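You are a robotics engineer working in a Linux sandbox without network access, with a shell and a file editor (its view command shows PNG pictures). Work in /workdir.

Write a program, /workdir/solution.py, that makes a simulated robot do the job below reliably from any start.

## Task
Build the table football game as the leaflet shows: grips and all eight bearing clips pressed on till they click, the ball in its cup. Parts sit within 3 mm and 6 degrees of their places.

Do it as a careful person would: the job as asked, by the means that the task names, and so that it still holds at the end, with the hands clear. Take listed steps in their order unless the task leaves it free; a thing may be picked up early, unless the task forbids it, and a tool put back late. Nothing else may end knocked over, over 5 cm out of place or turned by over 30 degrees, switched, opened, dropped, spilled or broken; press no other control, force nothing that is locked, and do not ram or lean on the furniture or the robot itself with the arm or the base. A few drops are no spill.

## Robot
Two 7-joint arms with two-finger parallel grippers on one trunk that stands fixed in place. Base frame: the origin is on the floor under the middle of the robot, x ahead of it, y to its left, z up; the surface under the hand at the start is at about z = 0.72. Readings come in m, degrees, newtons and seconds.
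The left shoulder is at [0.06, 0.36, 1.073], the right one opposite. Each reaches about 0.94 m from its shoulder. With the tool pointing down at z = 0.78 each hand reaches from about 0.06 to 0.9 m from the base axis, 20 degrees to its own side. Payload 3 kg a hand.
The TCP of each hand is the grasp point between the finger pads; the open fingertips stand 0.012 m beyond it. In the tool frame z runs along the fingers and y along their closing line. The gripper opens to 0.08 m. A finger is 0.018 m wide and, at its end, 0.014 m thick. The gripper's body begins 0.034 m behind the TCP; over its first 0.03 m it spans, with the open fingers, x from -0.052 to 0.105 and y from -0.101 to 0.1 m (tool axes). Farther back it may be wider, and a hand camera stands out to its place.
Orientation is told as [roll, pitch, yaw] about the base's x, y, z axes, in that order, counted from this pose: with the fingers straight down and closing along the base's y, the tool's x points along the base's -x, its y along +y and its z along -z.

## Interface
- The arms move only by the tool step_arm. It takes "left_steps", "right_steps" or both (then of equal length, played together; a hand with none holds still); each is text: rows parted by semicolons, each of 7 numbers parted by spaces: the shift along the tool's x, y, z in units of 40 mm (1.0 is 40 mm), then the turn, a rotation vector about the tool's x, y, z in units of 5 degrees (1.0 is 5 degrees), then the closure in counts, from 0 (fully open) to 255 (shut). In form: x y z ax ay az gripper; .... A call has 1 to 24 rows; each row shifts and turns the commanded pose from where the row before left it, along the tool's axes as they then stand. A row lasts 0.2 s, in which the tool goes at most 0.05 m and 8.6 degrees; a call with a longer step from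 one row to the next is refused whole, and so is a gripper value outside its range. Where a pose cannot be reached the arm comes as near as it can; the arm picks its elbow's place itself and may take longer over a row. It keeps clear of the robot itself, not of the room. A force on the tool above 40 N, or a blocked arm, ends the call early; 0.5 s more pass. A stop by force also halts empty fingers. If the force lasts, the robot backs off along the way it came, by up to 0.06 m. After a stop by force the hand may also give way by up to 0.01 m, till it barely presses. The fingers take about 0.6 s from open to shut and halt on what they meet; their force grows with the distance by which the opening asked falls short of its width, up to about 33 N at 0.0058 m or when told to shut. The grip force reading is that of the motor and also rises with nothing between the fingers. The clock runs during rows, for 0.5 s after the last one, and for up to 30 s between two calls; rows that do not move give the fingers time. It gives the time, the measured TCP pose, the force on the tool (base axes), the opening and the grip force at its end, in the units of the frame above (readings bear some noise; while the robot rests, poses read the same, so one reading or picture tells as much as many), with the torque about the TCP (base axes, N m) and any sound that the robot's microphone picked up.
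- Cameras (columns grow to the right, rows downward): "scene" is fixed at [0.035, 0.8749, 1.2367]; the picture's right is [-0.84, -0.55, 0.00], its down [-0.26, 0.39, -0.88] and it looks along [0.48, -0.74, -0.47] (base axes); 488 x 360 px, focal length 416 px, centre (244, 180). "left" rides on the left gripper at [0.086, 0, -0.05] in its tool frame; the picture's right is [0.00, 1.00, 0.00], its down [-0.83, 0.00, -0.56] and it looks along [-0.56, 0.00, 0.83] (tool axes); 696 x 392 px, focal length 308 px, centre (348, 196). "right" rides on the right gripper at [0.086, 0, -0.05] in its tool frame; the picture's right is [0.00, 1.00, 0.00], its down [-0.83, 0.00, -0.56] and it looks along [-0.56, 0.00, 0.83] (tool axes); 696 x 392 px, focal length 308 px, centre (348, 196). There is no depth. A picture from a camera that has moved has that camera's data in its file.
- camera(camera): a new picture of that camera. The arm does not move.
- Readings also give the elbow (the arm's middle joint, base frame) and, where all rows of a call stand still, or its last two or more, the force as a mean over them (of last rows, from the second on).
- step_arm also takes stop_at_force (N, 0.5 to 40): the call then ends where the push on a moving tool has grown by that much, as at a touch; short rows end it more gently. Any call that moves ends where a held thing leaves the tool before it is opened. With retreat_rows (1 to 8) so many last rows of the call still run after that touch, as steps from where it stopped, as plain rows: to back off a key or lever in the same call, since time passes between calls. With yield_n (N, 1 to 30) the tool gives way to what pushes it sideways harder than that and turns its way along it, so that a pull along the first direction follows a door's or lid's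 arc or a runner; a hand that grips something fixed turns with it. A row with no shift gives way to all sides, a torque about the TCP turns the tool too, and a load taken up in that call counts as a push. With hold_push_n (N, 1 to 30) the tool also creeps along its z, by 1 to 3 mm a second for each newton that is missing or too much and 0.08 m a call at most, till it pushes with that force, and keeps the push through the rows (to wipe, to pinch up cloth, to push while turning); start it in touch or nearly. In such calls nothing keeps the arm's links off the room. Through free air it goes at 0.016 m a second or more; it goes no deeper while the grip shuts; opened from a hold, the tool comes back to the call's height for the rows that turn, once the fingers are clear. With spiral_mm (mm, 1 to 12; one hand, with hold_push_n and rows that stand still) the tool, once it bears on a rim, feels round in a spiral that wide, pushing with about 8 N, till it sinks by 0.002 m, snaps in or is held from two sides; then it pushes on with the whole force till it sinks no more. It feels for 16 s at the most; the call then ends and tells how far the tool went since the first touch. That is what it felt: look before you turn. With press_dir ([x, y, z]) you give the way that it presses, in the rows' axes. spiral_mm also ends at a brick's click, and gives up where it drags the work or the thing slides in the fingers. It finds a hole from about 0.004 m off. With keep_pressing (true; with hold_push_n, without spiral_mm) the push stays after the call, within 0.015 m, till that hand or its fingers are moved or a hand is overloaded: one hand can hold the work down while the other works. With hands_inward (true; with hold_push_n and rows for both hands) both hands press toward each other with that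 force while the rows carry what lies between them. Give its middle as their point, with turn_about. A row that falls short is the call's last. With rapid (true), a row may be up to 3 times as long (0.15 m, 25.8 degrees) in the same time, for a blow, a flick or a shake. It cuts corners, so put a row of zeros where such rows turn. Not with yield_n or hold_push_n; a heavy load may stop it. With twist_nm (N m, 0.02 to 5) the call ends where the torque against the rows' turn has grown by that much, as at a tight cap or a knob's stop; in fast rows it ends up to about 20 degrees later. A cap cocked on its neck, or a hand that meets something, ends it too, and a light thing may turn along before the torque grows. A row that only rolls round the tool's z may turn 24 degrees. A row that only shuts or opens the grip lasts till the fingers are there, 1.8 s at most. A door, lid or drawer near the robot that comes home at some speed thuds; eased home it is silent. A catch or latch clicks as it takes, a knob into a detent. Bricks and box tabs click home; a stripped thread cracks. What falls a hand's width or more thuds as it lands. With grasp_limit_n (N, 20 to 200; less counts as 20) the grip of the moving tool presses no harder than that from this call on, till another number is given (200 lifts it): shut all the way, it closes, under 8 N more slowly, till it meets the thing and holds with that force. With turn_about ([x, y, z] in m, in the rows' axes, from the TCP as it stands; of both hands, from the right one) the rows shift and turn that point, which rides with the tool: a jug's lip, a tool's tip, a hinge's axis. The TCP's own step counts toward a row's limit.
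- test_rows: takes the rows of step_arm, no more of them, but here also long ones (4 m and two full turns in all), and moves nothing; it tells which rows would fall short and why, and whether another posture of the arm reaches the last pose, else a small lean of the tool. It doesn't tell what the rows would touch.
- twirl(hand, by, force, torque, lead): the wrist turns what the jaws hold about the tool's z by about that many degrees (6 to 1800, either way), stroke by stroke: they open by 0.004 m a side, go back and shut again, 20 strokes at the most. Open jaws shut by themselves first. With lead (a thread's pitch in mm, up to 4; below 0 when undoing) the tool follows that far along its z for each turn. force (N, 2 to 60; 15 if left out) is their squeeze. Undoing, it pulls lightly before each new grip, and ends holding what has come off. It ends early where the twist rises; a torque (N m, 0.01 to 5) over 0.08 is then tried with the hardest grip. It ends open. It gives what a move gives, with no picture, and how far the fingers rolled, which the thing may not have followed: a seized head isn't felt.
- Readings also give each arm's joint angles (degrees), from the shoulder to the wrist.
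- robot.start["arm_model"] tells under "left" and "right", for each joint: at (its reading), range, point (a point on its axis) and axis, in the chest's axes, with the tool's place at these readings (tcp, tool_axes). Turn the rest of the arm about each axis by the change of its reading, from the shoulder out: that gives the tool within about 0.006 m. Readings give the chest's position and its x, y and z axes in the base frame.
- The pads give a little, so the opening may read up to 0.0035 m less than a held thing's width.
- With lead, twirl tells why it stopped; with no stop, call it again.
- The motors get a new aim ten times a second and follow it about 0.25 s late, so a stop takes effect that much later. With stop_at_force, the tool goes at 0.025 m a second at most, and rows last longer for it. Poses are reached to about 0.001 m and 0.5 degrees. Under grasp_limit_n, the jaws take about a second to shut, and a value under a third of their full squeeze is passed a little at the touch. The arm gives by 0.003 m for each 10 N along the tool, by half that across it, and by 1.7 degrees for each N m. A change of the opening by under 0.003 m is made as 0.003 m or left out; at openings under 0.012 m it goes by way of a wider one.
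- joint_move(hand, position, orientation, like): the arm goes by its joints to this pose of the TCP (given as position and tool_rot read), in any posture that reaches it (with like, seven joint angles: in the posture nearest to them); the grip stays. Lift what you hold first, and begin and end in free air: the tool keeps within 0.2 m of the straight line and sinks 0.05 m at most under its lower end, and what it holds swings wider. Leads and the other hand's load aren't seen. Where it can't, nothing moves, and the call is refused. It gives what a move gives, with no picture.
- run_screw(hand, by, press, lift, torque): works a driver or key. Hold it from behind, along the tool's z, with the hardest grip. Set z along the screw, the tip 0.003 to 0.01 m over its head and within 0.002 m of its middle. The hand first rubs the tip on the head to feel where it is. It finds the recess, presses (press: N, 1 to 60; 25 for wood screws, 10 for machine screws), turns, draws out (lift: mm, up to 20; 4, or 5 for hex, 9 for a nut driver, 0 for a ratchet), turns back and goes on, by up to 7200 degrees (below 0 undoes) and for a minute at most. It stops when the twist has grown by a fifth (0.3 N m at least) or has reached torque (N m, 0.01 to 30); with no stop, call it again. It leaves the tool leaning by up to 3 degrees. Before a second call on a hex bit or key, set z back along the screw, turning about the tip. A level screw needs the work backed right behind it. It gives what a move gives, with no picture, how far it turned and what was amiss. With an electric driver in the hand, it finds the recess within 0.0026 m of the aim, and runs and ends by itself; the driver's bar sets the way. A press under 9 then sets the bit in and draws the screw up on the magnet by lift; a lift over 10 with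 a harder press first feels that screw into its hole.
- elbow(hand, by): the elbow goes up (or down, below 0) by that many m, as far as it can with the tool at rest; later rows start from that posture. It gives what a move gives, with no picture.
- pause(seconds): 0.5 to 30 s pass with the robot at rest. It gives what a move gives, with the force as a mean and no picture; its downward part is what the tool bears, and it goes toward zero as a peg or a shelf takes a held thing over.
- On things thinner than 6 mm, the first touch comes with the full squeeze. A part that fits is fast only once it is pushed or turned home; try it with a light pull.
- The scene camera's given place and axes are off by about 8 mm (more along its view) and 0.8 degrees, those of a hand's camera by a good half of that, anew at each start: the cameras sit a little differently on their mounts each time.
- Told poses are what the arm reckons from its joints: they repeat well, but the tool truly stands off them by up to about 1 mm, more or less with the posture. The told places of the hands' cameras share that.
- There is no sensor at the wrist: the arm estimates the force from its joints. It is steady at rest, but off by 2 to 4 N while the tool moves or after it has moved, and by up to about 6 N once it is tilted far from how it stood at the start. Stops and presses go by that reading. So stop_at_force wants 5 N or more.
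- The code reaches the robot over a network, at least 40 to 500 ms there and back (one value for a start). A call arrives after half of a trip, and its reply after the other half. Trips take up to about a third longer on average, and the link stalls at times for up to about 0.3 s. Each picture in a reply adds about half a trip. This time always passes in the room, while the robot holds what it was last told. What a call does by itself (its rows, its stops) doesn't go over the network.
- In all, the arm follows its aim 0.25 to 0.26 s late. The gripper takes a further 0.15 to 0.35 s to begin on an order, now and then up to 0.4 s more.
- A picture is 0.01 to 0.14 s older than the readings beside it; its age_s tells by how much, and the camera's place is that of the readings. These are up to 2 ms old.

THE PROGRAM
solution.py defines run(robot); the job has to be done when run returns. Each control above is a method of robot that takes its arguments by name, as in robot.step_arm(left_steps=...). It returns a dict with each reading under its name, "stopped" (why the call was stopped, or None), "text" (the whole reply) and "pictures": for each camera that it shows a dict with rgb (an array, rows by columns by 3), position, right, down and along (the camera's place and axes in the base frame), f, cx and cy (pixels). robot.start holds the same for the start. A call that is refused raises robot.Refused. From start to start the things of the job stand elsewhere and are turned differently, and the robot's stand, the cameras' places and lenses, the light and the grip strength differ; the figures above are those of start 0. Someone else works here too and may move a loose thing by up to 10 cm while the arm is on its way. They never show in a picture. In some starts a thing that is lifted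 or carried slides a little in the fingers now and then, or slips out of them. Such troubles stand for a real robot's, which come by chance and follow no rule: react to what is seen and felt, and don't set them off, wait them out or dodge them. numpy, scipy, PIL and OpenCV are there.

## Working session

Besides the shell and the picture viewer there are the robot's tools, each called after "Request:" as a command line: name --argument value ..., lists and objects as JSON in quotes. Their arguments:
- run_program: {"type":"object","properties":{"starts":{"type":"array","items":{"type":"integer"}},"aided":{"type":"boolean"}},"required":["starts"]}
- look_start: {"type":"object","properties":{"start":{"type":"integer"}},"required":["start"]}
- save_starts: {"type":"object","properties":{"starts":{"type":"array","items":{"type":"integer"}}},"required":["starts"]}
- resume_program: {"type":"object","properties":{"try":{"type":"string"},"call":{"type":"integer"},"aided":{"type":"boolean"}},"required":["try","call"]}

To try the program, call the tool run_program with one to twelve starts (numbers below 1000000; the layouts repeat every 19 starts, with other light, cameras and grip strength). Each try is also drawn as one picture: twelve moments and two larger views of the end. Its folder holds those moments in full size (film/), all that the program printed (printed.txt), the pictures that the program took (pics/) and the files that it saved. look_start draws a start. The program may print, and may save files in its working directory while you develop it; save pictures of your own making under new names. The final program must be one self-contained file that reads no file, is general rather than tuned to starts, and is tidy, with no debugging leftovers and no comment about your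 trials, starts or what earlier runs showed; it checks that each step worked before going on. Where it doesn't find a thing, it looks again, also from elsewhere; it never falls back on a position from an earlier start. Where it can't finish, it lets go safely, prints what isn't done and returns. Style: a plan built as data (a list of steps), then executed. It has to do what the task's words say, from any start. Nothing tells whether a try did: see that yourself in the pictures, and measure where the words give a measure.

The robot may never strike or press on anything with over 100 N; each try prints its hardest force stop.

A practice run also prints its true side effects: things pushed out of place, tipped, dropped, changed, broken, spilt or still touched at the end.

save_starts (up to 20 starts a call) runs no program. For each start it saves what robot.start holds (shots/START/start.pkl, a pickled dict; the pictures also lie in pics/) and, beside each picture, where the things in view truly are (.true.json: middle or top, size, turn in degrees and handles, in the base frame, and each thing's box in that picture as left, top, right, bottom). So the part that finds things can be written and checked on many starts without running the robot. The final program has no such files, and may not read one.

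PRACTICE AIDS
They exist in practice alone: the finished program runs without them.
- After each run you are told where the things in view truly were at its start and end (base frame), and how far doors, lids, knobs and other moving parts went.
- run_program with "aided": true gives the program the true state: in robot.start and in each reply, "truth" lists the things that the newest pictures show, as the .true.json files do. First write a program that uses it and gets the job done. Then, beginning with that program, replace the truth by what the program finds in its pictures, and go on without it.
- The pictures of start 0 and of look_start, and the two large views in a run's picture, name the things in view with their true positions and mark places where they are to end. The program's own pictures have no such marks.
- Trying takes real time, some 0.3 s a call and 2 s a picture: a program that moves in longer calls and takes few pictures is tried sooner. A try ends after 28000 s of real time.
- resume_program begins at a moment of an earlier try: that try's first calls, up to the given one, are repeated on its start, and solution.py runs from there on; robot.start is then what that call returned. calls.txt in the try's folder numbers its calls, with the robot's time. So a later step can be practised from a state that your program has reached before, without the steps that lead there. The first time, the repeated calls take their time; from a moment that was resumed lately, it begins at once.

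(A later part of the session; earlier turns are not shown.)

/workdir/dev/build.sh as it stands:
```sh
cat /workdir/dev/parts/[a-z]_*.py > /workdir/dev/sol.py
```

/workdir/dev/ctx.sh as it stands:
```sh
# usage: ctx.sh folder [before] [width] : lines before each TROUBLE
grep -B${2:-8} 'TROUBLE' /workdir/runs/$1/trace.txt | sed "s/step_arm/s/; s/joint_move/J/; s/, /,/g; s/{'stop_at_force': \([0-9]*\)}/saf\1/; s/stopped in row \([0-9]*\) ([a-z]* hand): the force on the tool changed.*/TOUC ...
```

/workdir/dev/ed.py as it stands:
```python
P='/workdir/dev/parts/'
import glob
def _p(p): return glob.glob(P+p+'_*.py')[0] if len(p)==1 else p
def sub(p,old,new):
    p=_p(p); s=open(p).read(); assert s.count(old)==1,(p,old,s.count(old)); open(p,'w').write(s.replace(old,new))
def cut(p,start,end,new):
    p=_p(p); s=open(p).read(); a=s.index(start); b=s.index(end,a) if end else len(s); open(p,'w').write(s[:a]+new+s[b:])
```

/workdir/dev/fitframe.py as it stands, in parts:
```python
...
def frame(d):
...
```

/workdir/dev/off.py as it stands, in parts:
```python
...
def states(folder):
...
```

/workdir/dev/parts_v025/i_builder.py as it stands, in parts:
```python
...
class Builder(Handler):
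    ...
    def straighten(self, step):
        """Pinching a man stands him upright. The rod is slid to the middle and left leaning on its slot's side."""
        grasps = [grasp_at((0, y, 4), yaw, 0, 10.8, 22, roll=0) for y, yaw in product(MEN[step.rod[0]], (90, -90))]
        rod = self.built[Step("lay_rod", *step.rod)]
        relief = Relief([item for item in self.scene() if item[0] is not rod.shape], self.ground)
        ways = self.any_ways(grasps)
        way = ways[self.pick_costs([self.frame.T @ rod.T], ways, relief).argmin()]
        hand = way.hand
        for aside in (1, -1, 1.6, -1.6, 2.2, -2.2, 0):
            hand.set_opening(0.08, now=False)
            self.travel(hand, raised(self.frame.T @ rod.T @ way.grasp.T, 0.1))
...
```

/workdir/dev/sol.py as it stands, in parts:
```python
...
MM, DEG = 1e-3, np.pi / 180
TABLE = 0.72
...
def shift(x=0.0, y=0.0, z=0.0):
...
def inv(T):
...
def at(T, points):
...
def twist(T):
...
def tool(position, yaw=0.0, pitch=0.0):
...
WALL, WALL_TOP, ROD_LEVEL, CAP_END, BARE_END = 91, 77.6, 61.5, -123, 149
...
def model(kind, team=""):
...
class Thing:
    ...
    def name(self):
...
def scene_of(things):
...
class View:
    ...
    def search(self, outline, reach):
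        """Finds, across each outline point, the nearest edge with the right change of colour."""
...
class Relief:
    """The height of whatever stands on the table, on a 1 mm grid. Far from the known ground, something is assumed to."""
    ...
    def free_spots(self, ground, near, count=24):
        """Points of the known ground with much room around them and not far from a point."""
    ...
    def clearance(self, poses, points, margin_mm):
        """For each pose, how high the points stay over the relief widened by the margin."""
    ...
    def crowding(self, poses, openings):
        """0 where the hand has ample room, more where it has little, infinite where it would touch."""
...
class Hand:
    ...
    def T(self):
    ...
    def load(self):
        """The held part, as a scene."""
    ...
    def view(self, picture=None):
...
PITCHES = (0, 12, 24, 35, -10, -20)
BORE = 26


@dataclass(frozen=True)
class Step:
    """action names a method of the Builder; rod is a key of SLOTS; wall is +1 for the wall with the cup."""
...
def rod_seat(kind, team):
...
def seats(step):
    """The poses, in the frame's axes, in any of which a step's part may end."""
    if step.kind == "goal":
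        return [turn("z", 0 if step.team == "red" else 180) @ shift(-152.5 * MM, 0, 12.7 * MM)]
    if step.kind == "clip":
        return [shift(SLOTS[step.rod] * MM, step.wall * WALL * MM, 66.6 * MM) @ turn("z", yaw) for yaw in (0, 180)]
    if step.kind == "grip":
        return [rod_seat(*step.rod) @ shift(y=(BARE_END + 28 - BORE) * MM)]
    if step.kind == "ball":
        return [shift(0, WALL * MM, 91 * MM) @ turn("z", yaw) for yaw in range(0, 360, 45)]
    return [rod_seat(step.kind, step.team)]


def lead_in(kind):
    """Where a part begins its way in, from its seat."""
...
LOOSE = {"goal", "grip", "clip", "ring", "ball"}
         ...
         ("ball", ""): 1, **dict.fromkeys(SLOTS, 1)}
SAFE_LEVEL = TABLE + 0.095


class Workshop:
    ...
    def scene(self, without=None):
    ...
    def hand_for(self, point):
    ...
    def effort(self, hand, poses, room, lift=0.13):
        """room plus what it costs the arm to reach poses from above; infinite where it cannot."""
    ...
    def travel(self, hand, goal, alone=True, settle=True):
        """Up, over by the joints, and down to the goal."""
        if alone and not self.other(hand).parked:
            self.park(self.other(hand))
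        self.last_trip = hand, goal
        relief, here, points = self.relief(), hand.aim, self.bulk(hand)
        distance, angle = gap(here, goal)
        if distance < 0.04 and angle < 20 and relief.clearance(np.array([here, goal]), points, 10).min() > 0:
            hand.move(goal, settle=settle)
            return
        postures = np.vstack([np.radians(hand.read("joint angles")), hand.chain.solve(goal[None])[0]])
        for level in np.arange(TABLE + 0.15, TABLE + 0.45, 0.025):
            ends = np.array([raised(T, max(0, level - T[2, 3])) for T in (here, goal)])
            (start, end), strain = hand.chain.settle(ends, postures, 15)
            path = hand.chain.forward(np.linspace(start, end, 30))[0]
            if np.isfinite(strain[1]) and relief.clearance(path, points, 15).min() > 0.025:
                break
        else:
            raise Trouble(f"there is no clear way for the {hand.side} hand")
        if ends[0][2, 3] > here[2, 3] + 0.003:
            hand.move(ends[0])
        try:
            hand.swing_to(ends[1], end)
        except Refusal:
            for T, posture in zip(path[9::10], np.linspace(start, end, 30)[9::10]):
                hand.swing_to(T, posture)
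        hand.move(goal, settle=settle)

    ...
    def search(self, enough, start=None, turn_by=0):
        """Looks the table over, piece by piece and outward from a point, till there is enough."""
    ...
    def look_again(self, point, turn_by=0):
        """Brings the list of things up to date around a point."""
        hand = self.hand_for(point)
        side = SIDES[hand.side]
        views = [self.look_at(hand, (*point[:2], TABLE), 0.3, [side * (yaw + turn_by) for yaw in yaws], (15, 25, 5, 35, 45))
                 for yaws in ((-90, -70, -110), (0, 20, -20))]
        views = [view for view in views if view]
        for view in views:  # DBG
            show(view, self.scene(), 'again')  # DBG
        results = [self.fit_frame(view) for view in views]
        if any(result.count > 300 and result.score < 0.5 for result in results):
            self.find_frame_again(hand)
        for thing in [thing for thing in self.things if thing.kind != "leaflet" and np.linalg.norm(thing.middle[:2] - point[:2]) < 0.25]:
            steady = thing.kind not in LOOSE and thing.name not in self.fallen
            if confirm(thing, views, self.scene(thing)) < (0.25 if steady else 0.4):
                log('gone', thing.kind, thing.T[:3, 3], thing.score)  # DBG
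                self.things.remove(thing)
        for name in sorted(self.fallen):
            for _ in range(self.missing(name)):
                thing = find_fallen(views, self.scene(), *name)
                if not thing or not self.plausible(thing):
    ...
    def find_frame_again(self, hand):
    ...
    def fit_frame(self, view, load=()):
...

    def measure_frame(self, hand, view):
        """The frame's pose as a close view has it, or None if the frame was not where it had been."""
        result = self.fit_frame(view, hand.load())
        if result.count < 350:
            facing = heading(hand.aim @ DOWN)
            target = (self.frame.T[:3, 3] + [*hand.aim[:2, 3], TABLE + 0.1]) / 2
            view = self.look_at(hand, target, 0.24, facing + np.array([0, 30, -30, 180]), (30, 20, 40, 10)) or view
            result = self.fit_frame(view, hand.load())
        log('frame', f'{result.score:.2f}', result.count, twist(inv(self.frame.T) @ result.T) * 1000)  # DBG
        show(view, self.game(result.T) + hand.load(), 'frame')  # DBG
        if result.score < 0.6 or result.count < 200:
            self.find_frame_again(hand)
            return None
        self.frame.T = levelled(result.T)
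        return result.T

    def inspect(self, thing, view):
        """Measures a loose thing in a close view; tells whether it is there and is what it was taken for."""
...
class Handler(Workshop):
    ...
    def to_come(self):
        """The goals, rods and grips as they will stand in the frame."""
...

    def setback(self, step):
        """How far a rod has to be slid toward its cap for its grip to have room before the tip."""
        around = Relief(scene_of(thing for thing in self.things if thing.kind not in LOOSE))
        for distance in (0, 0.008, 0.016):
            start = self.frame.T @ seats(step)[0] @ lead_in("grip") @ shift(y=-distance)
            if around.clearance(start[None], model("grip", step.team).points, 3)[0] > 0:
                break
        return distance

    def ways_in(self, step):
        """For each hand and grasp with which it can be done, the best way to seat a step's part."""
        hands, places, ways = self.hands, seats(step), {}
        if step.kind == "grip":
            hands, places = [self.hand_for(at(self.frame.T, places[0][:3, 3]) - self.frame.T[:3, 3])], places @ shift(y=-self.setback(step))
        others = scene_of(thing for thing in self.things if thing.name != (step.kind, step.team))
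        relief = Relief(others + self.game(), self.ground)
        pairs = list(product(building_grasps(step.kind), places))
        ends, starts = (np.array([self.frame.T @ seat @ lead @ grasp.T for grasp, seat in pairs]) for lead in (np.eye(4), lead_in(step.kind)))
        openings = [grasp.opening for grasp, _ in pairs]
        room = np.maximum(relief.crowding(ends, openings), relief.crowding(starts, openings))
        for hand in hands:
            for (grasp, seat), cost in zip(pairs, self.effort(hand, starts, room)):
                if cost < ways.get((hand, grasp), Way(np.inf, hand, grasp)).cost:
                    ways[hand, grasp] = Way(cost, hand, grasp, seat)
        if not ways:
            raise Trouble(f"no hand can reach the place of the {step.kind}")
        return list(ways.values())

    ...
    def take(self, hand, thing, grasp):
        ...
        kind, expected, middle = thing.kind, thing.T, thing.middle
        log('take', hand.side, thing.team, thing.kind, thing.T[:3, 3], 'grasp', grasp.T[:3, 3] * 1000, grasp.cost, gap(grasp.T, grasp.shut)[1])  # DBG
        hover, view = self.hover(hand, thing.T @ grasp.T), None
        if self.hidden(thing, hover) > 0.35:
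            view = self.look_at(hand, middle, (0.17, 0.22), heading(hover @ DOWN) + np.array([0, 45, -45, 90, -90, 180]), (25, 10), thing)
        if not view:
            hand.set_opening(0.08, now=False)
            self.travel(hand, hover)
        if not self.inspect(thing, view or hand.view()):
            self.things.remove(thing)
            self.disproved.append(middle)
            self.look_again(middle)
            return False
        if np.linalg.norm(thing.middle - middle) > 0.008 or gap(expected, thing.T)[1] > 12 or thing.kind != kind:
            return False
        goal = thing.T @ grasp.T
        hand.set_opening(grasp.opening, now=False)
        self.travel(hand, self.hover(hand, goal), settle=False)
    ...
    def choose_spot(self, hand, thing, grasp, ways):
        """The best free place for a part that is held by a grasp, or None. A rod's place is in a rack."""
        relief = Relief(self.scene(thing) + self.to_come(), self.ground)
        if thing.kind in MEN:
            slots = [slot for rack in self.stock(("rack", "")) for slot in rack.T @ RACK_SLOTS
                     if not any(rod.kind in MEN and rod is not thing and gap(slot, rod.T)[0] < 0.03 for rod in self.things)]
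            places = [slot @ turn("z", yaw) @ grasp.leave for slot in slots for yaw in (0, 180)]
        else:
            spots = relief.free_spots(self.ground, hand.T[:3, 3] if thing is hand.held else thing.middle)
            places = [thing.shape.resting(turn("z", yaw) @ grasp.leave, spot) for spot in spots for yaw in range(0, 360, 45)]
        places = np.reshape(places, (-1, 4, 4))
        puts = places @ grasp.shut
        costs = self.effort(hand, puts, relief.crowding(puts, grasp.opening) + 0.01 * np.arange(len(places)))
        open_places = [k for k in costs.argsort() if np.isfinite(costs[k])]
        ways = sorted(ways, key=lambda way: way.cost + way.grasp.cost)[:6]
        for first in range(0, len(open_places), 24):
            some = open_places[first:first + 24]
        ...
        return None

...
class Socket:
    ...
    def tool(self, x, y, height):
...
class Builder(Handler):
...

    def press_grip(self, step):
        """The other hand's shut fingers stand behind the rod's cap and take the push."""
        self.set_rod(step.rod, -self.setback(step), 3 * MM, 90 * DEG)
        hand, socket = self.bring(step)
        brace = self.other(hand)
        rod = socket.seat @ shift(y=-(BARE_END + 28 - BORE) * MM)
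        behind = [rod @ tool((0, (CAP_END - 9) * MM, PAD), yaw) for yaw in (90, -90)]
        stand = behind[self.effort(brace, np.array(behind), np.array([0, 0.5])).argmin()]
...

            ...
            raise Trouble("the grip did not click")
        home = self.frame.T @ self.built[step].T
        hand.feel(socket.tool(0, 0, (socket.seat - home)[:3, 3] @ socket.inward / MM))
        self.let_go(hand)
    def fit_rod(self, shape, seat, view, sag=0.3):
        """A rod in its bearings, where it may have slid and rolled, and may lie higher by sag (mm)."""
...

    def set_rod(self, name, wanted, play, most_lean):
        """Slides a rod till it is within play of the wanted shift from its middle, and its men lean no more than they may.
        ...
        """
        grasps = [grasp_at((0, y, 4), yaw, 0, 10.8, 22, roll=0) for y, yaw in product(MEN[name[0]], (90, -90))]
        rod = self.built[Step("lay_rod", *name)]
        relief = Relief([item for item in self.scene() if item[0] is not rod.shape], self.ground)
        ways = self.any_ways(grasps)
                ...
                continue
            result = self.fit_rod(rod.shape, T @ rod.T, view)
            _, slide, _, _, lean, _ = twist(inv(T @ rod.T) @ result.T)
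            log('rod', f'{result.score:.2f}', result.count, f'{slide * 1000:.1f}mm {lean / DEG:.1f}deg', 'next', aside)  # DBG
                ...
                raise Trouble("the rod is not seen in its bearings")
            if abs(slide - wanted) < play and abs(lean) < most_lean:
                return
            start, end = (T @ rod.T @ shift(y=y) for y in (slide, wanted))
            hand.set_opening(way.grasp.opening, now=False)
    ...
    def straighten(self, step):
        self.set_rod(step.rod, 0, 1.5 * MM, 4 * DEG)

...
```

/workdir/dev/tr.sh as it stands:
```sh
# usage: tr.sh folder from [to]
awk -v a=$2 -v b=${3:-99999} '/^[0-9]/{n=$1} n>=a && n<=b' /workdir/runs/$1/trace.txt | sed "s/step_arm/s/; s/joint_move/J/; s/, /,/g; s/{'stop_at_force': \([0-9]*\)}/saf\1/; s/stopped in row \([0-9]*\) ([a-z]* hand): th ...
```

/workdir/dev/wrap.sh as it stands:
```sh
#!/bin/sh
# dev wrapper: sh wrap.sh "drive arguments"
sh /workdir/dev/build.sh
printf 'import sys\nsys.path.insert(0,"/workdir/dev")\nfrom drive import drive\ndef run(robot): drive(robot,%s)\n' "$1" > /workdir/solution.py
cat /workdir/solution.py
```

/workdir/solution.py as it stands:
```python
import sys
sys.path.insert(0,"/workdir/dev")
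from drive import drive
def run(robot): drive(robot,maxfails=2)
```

```bash
cd /workdir/dev; export OMP_NUM_THREADS=1 OPENBLAS_NUM_THREADS=1; grep -A4 "def raised" parts/a_geometry.py; grep -n "lift" parts/*.py | cut -c1-150; sh ctx.sh 026_start118 5 190 | cut -c1-190; sh tr.sh 026_start118 1 2000 150 | grep "STEP\|TROUBLE\|examined\|# take\|drag" | head -60 | cut -c1-160
```

```text
def raised(T, by):
    return shift(z=by) @ T


def turn(axes, *degrees):
parts/g_shop.py:45:    def effort(self, hand, poses, room, lift=0.13):
parts/g_shop.py:55:            cost[free] += np.maximum(strain, hand.chain.settle(raised(poses[free], lift), postures, 12)[1])
parts/g_shop.py:110:        cost = self.effort(hand, poses, room, lift=0)
parts/h_handling.py:164:        """Opens the fingers and lifts the hand clear; gives the part where it was left."""
123 camera right
   # load goal [0.79,0.79,0.78,0.79,0.16] 132 w57.6 [-0.3533,-0.0899,-0.0004] true[-0.4,-0.2,0.2] tilt0
124 s  t253.1 r p[508.3,-184.6,866.2] r[-0.1,0.0,31.0] F[0.5,0.4,-0.6] w57.6 
125 s  t254.2 r p[508.3,-184.7,895.1] r[-0.1,0.0,31.0] F[0.7,1.2,-0.3] w57.6 
126 J  t256.8 r p[405.8,-4.4,894.9] r[0.1,0.0,-1.3] F[-0.1,0.1,1.7] w9.6 stopped (right hand): the held thing left the tool; the commanded pose is now the measured one stopped (right hand)=t
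   # TROUBLE lower red goal the right arm was stopped: stopped (right hand): the held thing left the tool; the commanded pose is now the measured one
--
310 camera right
   # load goal [0.76,0.12,0.64,0.35,0.35] 319 w58.0 [-0.656,0.2092,0.0] true[-0.5,0.0,0.2] tilt0
311 s  t649.9 r p[336.4,164.2,857.3] r[0.0,0.0,114.2] F[0.1,0.4,-0.9] w58.0 
312 s  t650.9 r p[336.1,165.0,895.3] r[0.0,0.1,114.2] F[-0.3,-1.8,-1.3] w58.0 
313 J  t654.2 r p[724.6,-12.1,895.5] r[0.2,0.2,-2.5] F[0.6,0.8,1.0] w23.2 stopped (right hand): the held thing left the tool; the commanded pose is now the measured one stopped (right hand)=
   # TROUBLE lower blue goal the right arm was stopped: stopped (right hand): the held thing left the tool; the commanded pose is now the measured one
--
345 camera right
   # fallen options [0.56,0.55,0.39,0.37,0.36,0.34,0.34,0.33] 21
   # alike [(0,0.55,7773),(5,0.36,3325),(5,0.35,233),(0,0.52,5847)]
   # examined ('goal','blue') [0.7736,-0.05,0.7499] 3 2 -> [0.7825,-0.0499,0.7451] 0 0.5484 1925.6592 | blue goal true[-24.5,5.9,24.9] tilt126 h80
   # noted 
   # TROUBLE lower blue goal there is no room to take the goal
--
   # load grip [0.9,0.9,0.89,0.89,0.9] 82 w19.6 [-0.43,-0.17,1.71] true[0.1,-0.1,0.0] tilt90
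   # bore 121.0219 375.7849
1003 s  t2102.7 r p[444.6,-255.1,829.8] r[-0.1,0.0,55.6] F[0.0,-0.9,0.8] w19.6 
1004 s  t2103.8 r p[444.9,-255.7,869.5] r[-0.1,-0.1,55.6] F[1.4,-0.7,0.3] w19.6 
1005 J  t2105.4 r p[454.0,-204.0,870.0] r[0.1,0.3,78.8] F[-0.1,0.4,0.8] w0.0 stopped (right hand): the held thing left the tool; the commanded pose is now the measured one heard=thud stopped
   # TROUBLE press red grip on the red keeper rod the right arm was stopped: stopped (right hand): the held thing left the tool; the commanded pose is now the measured one
--
   # load grip [0.98,0.98,0.98,0.98,0.98] 114 w19.2 [-0.2302,-0.6631,-0.5084] true[-0.1,0.8,-0.0] tilt90
1067 s  t2229.8 r p[427.7,-289.6,834.6] r[0.2,40.9,0.5] F[0.8,-2.0,-2.8] w19.2 
   # set down grip [0.4,-0.29,0.7491] 45.0
1068 s  t2230.8 r p[427.3,-290.0,870.3] r[0.2,40.9,0.5] F[1.4,0.0,-1.1] w19.2 
1069 J  t2233.5 r p[413.0,-285.3,871.5] r[0.0,7.7,60.4] F[0.9,0.0,0.6] w0.0 stopped (right hand): the held thing left the tool; the commanded pose is now the measured one heard=thud stopped 
   # TROUBLE press red grip on the red keeper rod the right arm was stopped: stopped (right hand): the held thing left the tool; the commanded pose is now the measured one
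   ## STEP 1 make room cpu23 real146
   # take left  clip [0.4457,0.2118,0.72] grasp [0.0,-0.0,15.5] 0.0 0.0
   # take right red grip [0.5408,-0.3105,0.73] grasp [0.48,-0.2,11.88] 2.405 22.0
   # take left  ball [0.797,0.3037,0.7299] grasp [0.0,0.37,6.61] 0.28 0.0
   # take left  clip [0.5059,0.1982,0.72] grasp [0.0,-0.0,15.5] 0.0 0.0
   ## STEP 2 lower red goal cpu32 real304
   # take right red goal [0.5166,-0.1803,0.72] grasp [-9.5,0.0,50.5] 2.0 0.0
   # TROUBLE lower red goal the right arm was stopped: stopped (right hand): the held thing left the tool; the commanded pose is now the measured one
   # examined ('goal','red') [0.3307,0.0401,0.7444] 5 4 -> [0.3309,0.0417,0.7438] 5 0.7991 7049.2383 | red goal true[-0.9,0.3,0.2] tilt180 h48
   # take left red goal [0.3309,0.0417,0.7676] grasp [-15.0,0.0,5.0] 1.5 0.0
   # examined ('goal','red') [0.36,-0.25,0.7438] 5 4 -> [0.3606,-0.2517,0.7438] 5 0.758 6306.0566 | red goal true[-0.6,0.7,0.2] tilt180 h48
   # take right red goal [0.3606,-0.2517,0.7676] grasp [-10.47,0.0,5.74] 2.74 0.0
   # examined ('goal','red') [0.38,-0.4,0.7422] 3 4 -> [0.3779,-0.3978,0.7365] 3 0.8636 3234.6367 | red goal true[0.1,0.8,-0.5] tilt90 h33
   # take right red goal [0.3948,-0.4146,0.7365] grasp [-11.82,-1.03,23.8] 0.8 0.0
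   # examined ('goal','red') [0.46,-0.45,0.7365] 3 4 -> [0.4608,-0.4505,0.7365] 3 0.8804 5475.824 | red goal true[0.2,0.5,-0.5] tilt90 h33
   # take right red goal [0.461,-0.4743,0.7365] grasp [-11.07,-0.0,41.15] 2.44 0.0
   # examined ('goal','red') [0.42,-0.41,0.7467] 0 4 -> [0.4199,-0.4097,0.7438] 0 0.9023 5719.9004 | red goal true[0.1,0.7,0.2] tilt0 h48
   # take right red goal [0.4199,-0.4097,0.72] grasp [-8.5,0.0,42.0] 0.0 0.0
   ## STEP 3 lower blue goal cpu92 real743
   # take right blue goal [0.3392,0.1563,0.72] grasp [-8.5,-0.0,42.0] 0.0 0.0
   # TROUBLE lower blue goal the right arm was stopped: stopped (right hand): the held thing left the tool; the commanded pose is now the measured one
   # examined ('goal','blue') [0.7514,-0.059,0.7357] 0 3 ->
   # examined ('goal','blue') [0.7736,-0.05,0.7499] 3 2 -> [0.7825,-0.0499,0.7451] 0 0.5484 1925.6592 | blue goal true[-24.5,5.9,24.9] tilt126 h80
   # TROUBLE lower blue goal there is no room to take the goal
   # examined ('goal','blue') [0.7517,-0.0386,0.7567] 0 4 ->
   # examined ('goal','blue') [0.7742,-0.0491,0.7365] 3 1 ->
   # examined ('goal','blue') [0.7624,-0.0415,0.772] 0 4 ->
   # examined ('goal','blue') [0.7584,-0.0448,0.7696] 1 4 -> [0.7587,-0.0451,0.7704] 1 0.8204 4272.455 | blue goal true[-0.7,1.1,-0.4] tilt126 h80
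   # take right blue goal [0.7662,-0.0628,0.7844] grasp [12.06,28.53,18.93] 5.06 22.0
   # examined ('goal','blue') [0.42,-0.41,0.7488] 1 4 -> [0.4215,-0.3993,0.7488] 1 0.8819 2793.332 | blue goal true[-0.5,0.3,0.2] tilt90 h58
   # take right blue goal [0.4077,-0.3799,0.7488] grasp [-0.0,23.23,41.36] 1.64 0.0
   # examined ('goal','blue') [0.42,-0.41,0.7448] 0 4 -> [0.421,-0.4104,0.7438] 0 0.9108 7590.0684 | blue goal true[-0.0,0.4,0.2] tilt0 h48
   # take right blue goal [0.421,-0.4104,0.72] grasp [-8.5,-0.0,42.0] 0.0 0.0
   ## STEP 4 make room cpu367 real1707
   ## STEP 5 lay red keeper cpu368 real1708
   # take right red keeper [0.5908,-0.3263,0.7748] grasp [-0.0,22.0,5.0] 0.0 0.0
   ## STEP 6 lay red striker cpu371 real1736
   # take right red striker [0.6509,-0.3263,0.7749] grasp [-0.0,9.0,5.0] 0.0 0.0
   ## STEP 7 lay blue striker cpu376 real1775
   # take left blue striker [0.5904,0.3454,0.7749] grasp [-0.0,9.0,5.0] 0.0 0.0
   ## STEP 8 lay blue keeper cpu380 real1836
   # take left blue keeper [0.6506,0.3454,0.7749] grasp [-0.0,22.0,5.0] 0.0 0.0
   ## STEP 9 press clip on the red keeper rod at the cup's wall cpu387 real1892
   # take left  clip [0.4505,0.2195,0.72] grasp [0.0,-0.0,16.0] 0.0 0.0
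   ## STEP 10 press clip on the blue striker rod at the cup's wall cpu390 real1993
   # take left  clip [0.4608,0.3827,0.72] grasp [-0.0,0.0,16.0] 0.0 0.0
   ## STEP 11 press clip on the red striker rod at the cup's wall cpu392 real2051
   # take right  clip [0.3727,-0.1921,0.72] grasp [0.62,0.0,17.61] 0.48 0.0
   ## STEP 12 press clip on the blue keeper rod at the cup's wall cpu393 real2122
   # take left  clip [0.4605,0.4799,0.72] grasp [0.0,-0.0,16.0] 0.0 0.0
   ## STEP 13 press clip on the red keeper rod at the wall without the cup cpu395 real2218
   # take right  clip [0.3584,-0.3034,0.72] grasp [-1.22,0.0,18.62] 0.96 0.0
   ## STEP 14 press clip on the blue striker rod at the wall without the cup cpu397 real2282
   # take right  clip [0.3948,-0.3452,0.72] grasp [-0.62,0.0,17.61] 0.48 0.0
   ## STEP 15 press clip on the red striker rod at the wall without the cup cpu398 real2342
   # take right  clip [0.3986,-0.4677,0.72] grasp [0.0,-0.0,16.0] 0.0 0.0
   ## STEP 16 press clip on the blue keeper rod at the wall without the cup cpu400 real2407
   # take left  clip [0.3988,0.5206,0.72] grasp [-0.0,0.0,16.0] 0.0 0.0
   ## STEP 17 press red grip on the red keeper rod cpu402 real2511
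   # take right red grip [0.4457,-0.2536,0.73] grasp [0.0,2.0,5.5] 0.0 0.0
```

```bash
cd /workdir/dev; export OMP_NUM_THREADS=1 OPENBLAS_NUM_THREADS=1; cat > t_slips.py <<'E'
from off import *
import os,re
for path in sorted(glob.glob(sys.argv[1])):
    f=os.path.basename(path)
    if not os.path.exists(path+'/trace.txt') or not states(f): continue
    Tf=pickle.load(open(f'{path}/state_{states(f)[-1]}.pkl','rb'))['shop']['frame'].T
    step=''; pick=None; t0=0; prev={}; out=[]; takes=0
    for l in open(path+'/trace.txt'):
        m=re.search(r'## STEP (\d+)',l)
        if m: step=m.group(1)
        m=re.search(r'# take (\w+) (\w*) (\w+) \[([^\]]*)\]',l)
        if m: kind=m.group(3); pick=np.array(eval(m.group(4))); takes+=1
        m=re.search(r'^(\d+) (\w+).*? t([\d.]+) (\w) p\[([^\]]*)\]',l)
        if m:
            p=np.array(eval(m.group(5)))/1000
            if 'held thing left' in l:
                a,b=at(inv(Tf),prev[m.group(4)]),at(inv(Tf),p)
                out.append(f's{step} {kind}#{takes} {m.group(2)[0]} d{np.linalg.norm((p-pick)[:2])*1000:.0f} from{np.round(a[:2]*1000).astype(int).tolist()} to{np.round(b*1000).astype(int).tolist()}')
            prev[m.group(4)]=p
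    if out: print(f,' | '.join(out))
E
python t_slips.py '/workdir/runs/02[01356]_start*'
```

```text
020_start4 s3 goal#6 j d354 from[-175, 152] to[155, 5, 175]
021_start12 s1 clip#2 j d38 from[154, -176] to[118, -185, 172]
021_start14 s2 goal#4 s d331 from[-158, 1] to[-158, 1, 99]
021_start6 s9 clip#11 j d87 from[-127, 254] to[-103, 169, 150] | s14 clip#17 j d137 from[11, -466] to[26, -329, 151]
025_start107 s1 clip#7 j d480 from[25, -180] to[-38, 297, 152] | s1 clip#10 s d8 from[118, -353] to[118, -354, 111] | s1 clip#12 s d71 from[114, -356] to[115, -356, 33] | s18 grip#28 j d107 from[120, 308] to[90, 203, 149]
026_start114 s1 clip#3 j d364 from[-12, -173] to[-189, 146, 150] | s3 goal#9 s d10 from[-118, 293] to[-118, 293, 139]
026_start116 s1 clip#3 s d145 from[-67, -289] to[-67, -289, 61]
026_start118 s2 goal#5 j d208 from[-48, -183] to[-159, -7, 175] | s3 goal#11 j d421 from[-236, 159] to[160, 0, 176] | s17 grip#27 j d50 from[-108, -256] to[-101, -204, 150] | s17 grip#29 j d12 from[-124, -292] to[-139, -287, 152]
```

```bash
cd /workdir/dev; export OMP_NUM_THREADS=1 OPENBLAS_NUM_THREADS=1; python - <<'E'
from ed import *
# rod pose is recorded; grips go where the rod is
sub('f','''BORE = 26
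''','''BORE = 26
GRIP_ON_ROD = shift(y=(BARE_END + 28 - BORE) * MM)
''')
sub('f','rod_seat(*step.rod) @ shift(y=(BARE_END + 28 - BORE) * MM)','rod_seat(*step.rod) @ GRIP_ON_ROD')
cut('h','    def setback(self, step):','    def ways_in','''    def laid_rod(self, step):
        return self.built[Step("lay_rod", *step.rod)]

''')
sub('h','''            hands, places = [self.hand_for(at(self.frame.T, places[0][:3, 3]) - self.frame.T[:3, 3])], places @ shift(y=-self.setback(step))
''','''            places = [self.laid_rod(step).T @ GRIP_ON_ROD]
            hands = [self.hand_for((self.frame.T @ places[0] - self.frame.T)[:3, 3])]
''')
sub('i','''    def press_grip(self, step):''','''    def setback(self, step):
        """How far a rod has to be slid toward its cap for its grip to have room before the tip."""
        around = Relief(scene_of(thing for thing in self.things if thing.kind not in LOOSE))
        for distance in (0, 0.008, 0.016):
            start = self.frame.T @ seats(step)[0] @ lead_in("grip") @ shift(y=-distance)
            if around.clearance(start[None], model("grip", step.team).points, 4)[0] > 0:
                break
        return distance

    def press_grip(self, step):''')
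sub('i','self.set_rod(step.rod, -self.setback(step), 3 * MM, 90 * DEG)','self.set_rod(step, -self.setback(step), 3 * MM, 90 * DEG)')
sub('i','''        rod = socket.seat @ shift(y=-(BARE_END + 28 - BORE) * MM)
        behind = [rod @ tool(''','''        behind = [socket.seat @ inv(GRIP_ON_ROD) @ tool(''')
sub('i','''        home = self.frame.T @ self.built[step].T
''','''        self.laid_rod(step).T = rod_seat(*step.rod)
        home = self.frame.T @ self.built[step].T
''')
sub('i','def set_rod(self, name, wanted, play, most_lean):','def set_rod(self, step, wanted, play, most_lean):')
sub('i','MEN[name[0]]','MEN[step.rod[0]]')
sub('i','''        rod = self.built[Step("lay_rod", *name)]
''','''        rod, seat = self.laid_rod(step), rod_seat(*step.rod)
''')
sub('i','''            result = self.fit_rod(rod.shape, T @ rod.T, view)
            _, slide, _, _, lean, _ = twist(inv(T @ rod.T) @ result.T)''','''            result = self.fit_rod(rod.shape, T @ seat, view)
            _, slide, _, _, lean, _ = twist(inv(T @ seat) @ result.T)''')
sub('i','''            if abs(slide - wanted) < play''','''            rod.T = seat @ shift(y=slide)
            if abs(slide - wanted) < play''')
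sub('i','start, end = (T @ rod.T @ shift(y=y) for y in (slide, wanted))','start, end = T @ rod.T, T @ seat @ shift(y=wanted)')
sub('i','self.set_rod(step.rod, 0,','self.set_rod(step, 0,')
# frame check
sub('g','''        results = [self.fit_frame(view) for view in views]
        if any(result.count > 300 and result.score < 0.5 for result in results):
            self.find_frame_again(hand)
''','''        if any(self.frame_has_moved(view) for view in views):
            self.find_frame_again(hand)
''')
sub('g','''    def measure_frame(''','''    def frame_has_moved(self, view):
        result = self.fit_frame(view)
        return result.count > 150 and result.score < (0.5 if result.count > 300 else 0.3)

    def measure_frame(''')
sub('h','''        if not self.inspect(thing, view or hand.view()):
''','''        view = view or hand.view()
        if self.frame_has_moved(view):
            self.find_frame_again(hand)
            return False
        if not self.inspect(thing, view):
''')
# looking poses must be reachable from the travel level
sub('g','''    def effort(self, hand, poses, room, lift=0.13):
        """room plus what it costs the arm to reach poses from above; infinite where it cannot."""''','''    def effort(self, hand, poses, room, lift=0.13):
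        """room plus what it costs the arm to reach poses from above; infinite where it cannot."""''')
sub('g','cost = self.effort(hand, poses, room, lift=0)','cost = self.effort(hand, poses, room, lift=max(0, TRAVEL_LEVEL - poses[:, 2, 3].min()))')
sub('g','np.arange(TABLE + 0.15, TABLE + 0.45, 0.025)','np.arange(TRAVEL_LEVEL, TABLE + 0.45, 0.025)')
sub('g','''SAFE_LEVEL = TABLE + 0.095
''','''SAFE_LEVEL, TRAVEL_LEVEL = TABLE + 0.095, TABLE + 0.15
''')
# keep to the same side of the frame
sub('h','''        """The best free place for a part that is held by a grasp, or None. A rod's place is in a rack."""
        relief = Relief(self.scene(thing) + self.to_come(), self.ground)
''','''        """The best free place for a part that is held by a grasp, rather on this side of the frame, or None.

        A rod's place is in a rack.
        """
        relief = Relief(self.scene(thing) + self.to_come(), self.ground)
        here = hand.T[:3, 3] if thing is hand.held else thing.middle
''')
sub('h','''            spots = relief.free_spots(self.ground, hand.T[:3, 3] if thing is hand.held else thing.middle)
''','''            spots = relief.free_spots(self.ground, here)
''')
sub('h','''        costs = self.effort(hand, puts, relief.crowding(puts, grasp.opening) + 0.01 * np.arange(len(places)))
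''','''        across = at(inv(self.frame.T), places[:, :3, 3])[:, 1] * at(inv(self.frame.T), here)[1] < 0
        costs = self.effort(hand, puts, relief.crowding(puts, grasp.opening) + 3 * across + 0.01 * np.arange(len(places)))
''')
E
sh build.sh; cat t_plan.py | head -22; time python t_mc.py 2 | cut -c1-200
```

```text
"""offline: plans every step on the detected worlds"""
import sys; sys.path.insert(0,'/workdir/dev')
from top import *
from multiprocessing import Pool
cv2.setNumThreads(1)
class R:
    Refused=Exception
    def __init__(s,n): s.start=pickle.load(open(f'/workdir/shots/{n}/start.pkl','rb'))
class Dry(Builder):
    out=''
    def search(s,*a,**k): pass
    def take(s,hand,thing,grasp):
        s.cost=s.pick_costs([thing.T],[Way(0,hand,grasp)],s.relief(thing))[0,0]
        s.things.remove(thing); hand.held=Load(thing.kind,thing.team,inv(grasp.shut),thing.score,0,grasp); return True
    def set_down(s,hand,place):
        l=hand.held; hand.held=None; s.things.append(Thing(l.kind,l.team,place,l.score)); s.out+=f' <{l.kind[:2]}{s.cost:.1f}>'
def plan(W,n=0):
    shop=Dry(R(n)); shop.frame=W[0]; shop.things=[t for t in W[1:] if t.kind not in LOOSE]; shop.edge=0.25; shop.note([t for t in W[1:] if t.kind in LOOSE]); t0=time.time()
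    for step in PLAN:
        try:
            if step.action=='make_room': shop.make_room(step)
            if not step.kind: continue
13 0  <cl2.1> <cl3.0> <gr0.3> <cl1.5> <cl2.4> DRAG <cl1.2> <go1.2>
13 1  <cl1.5> <cl3.0> <gr0.3> <cl1.1> <cl2.4> DRAG <cl1.1>
38 plans, relays 4.157894736842105
real	3m3.883s
user	5m53.542s
sys	0m9.377s
```

```bash
cd /workdir; sh dev/wrap.sh "maxfails=1,drops=0.12"
```

```text
import sys
sys.path.insert(0,"/workdir/dev")
from drive import drive
def run(robot): drive(robot,maxfails=1,drops=0.12)
```

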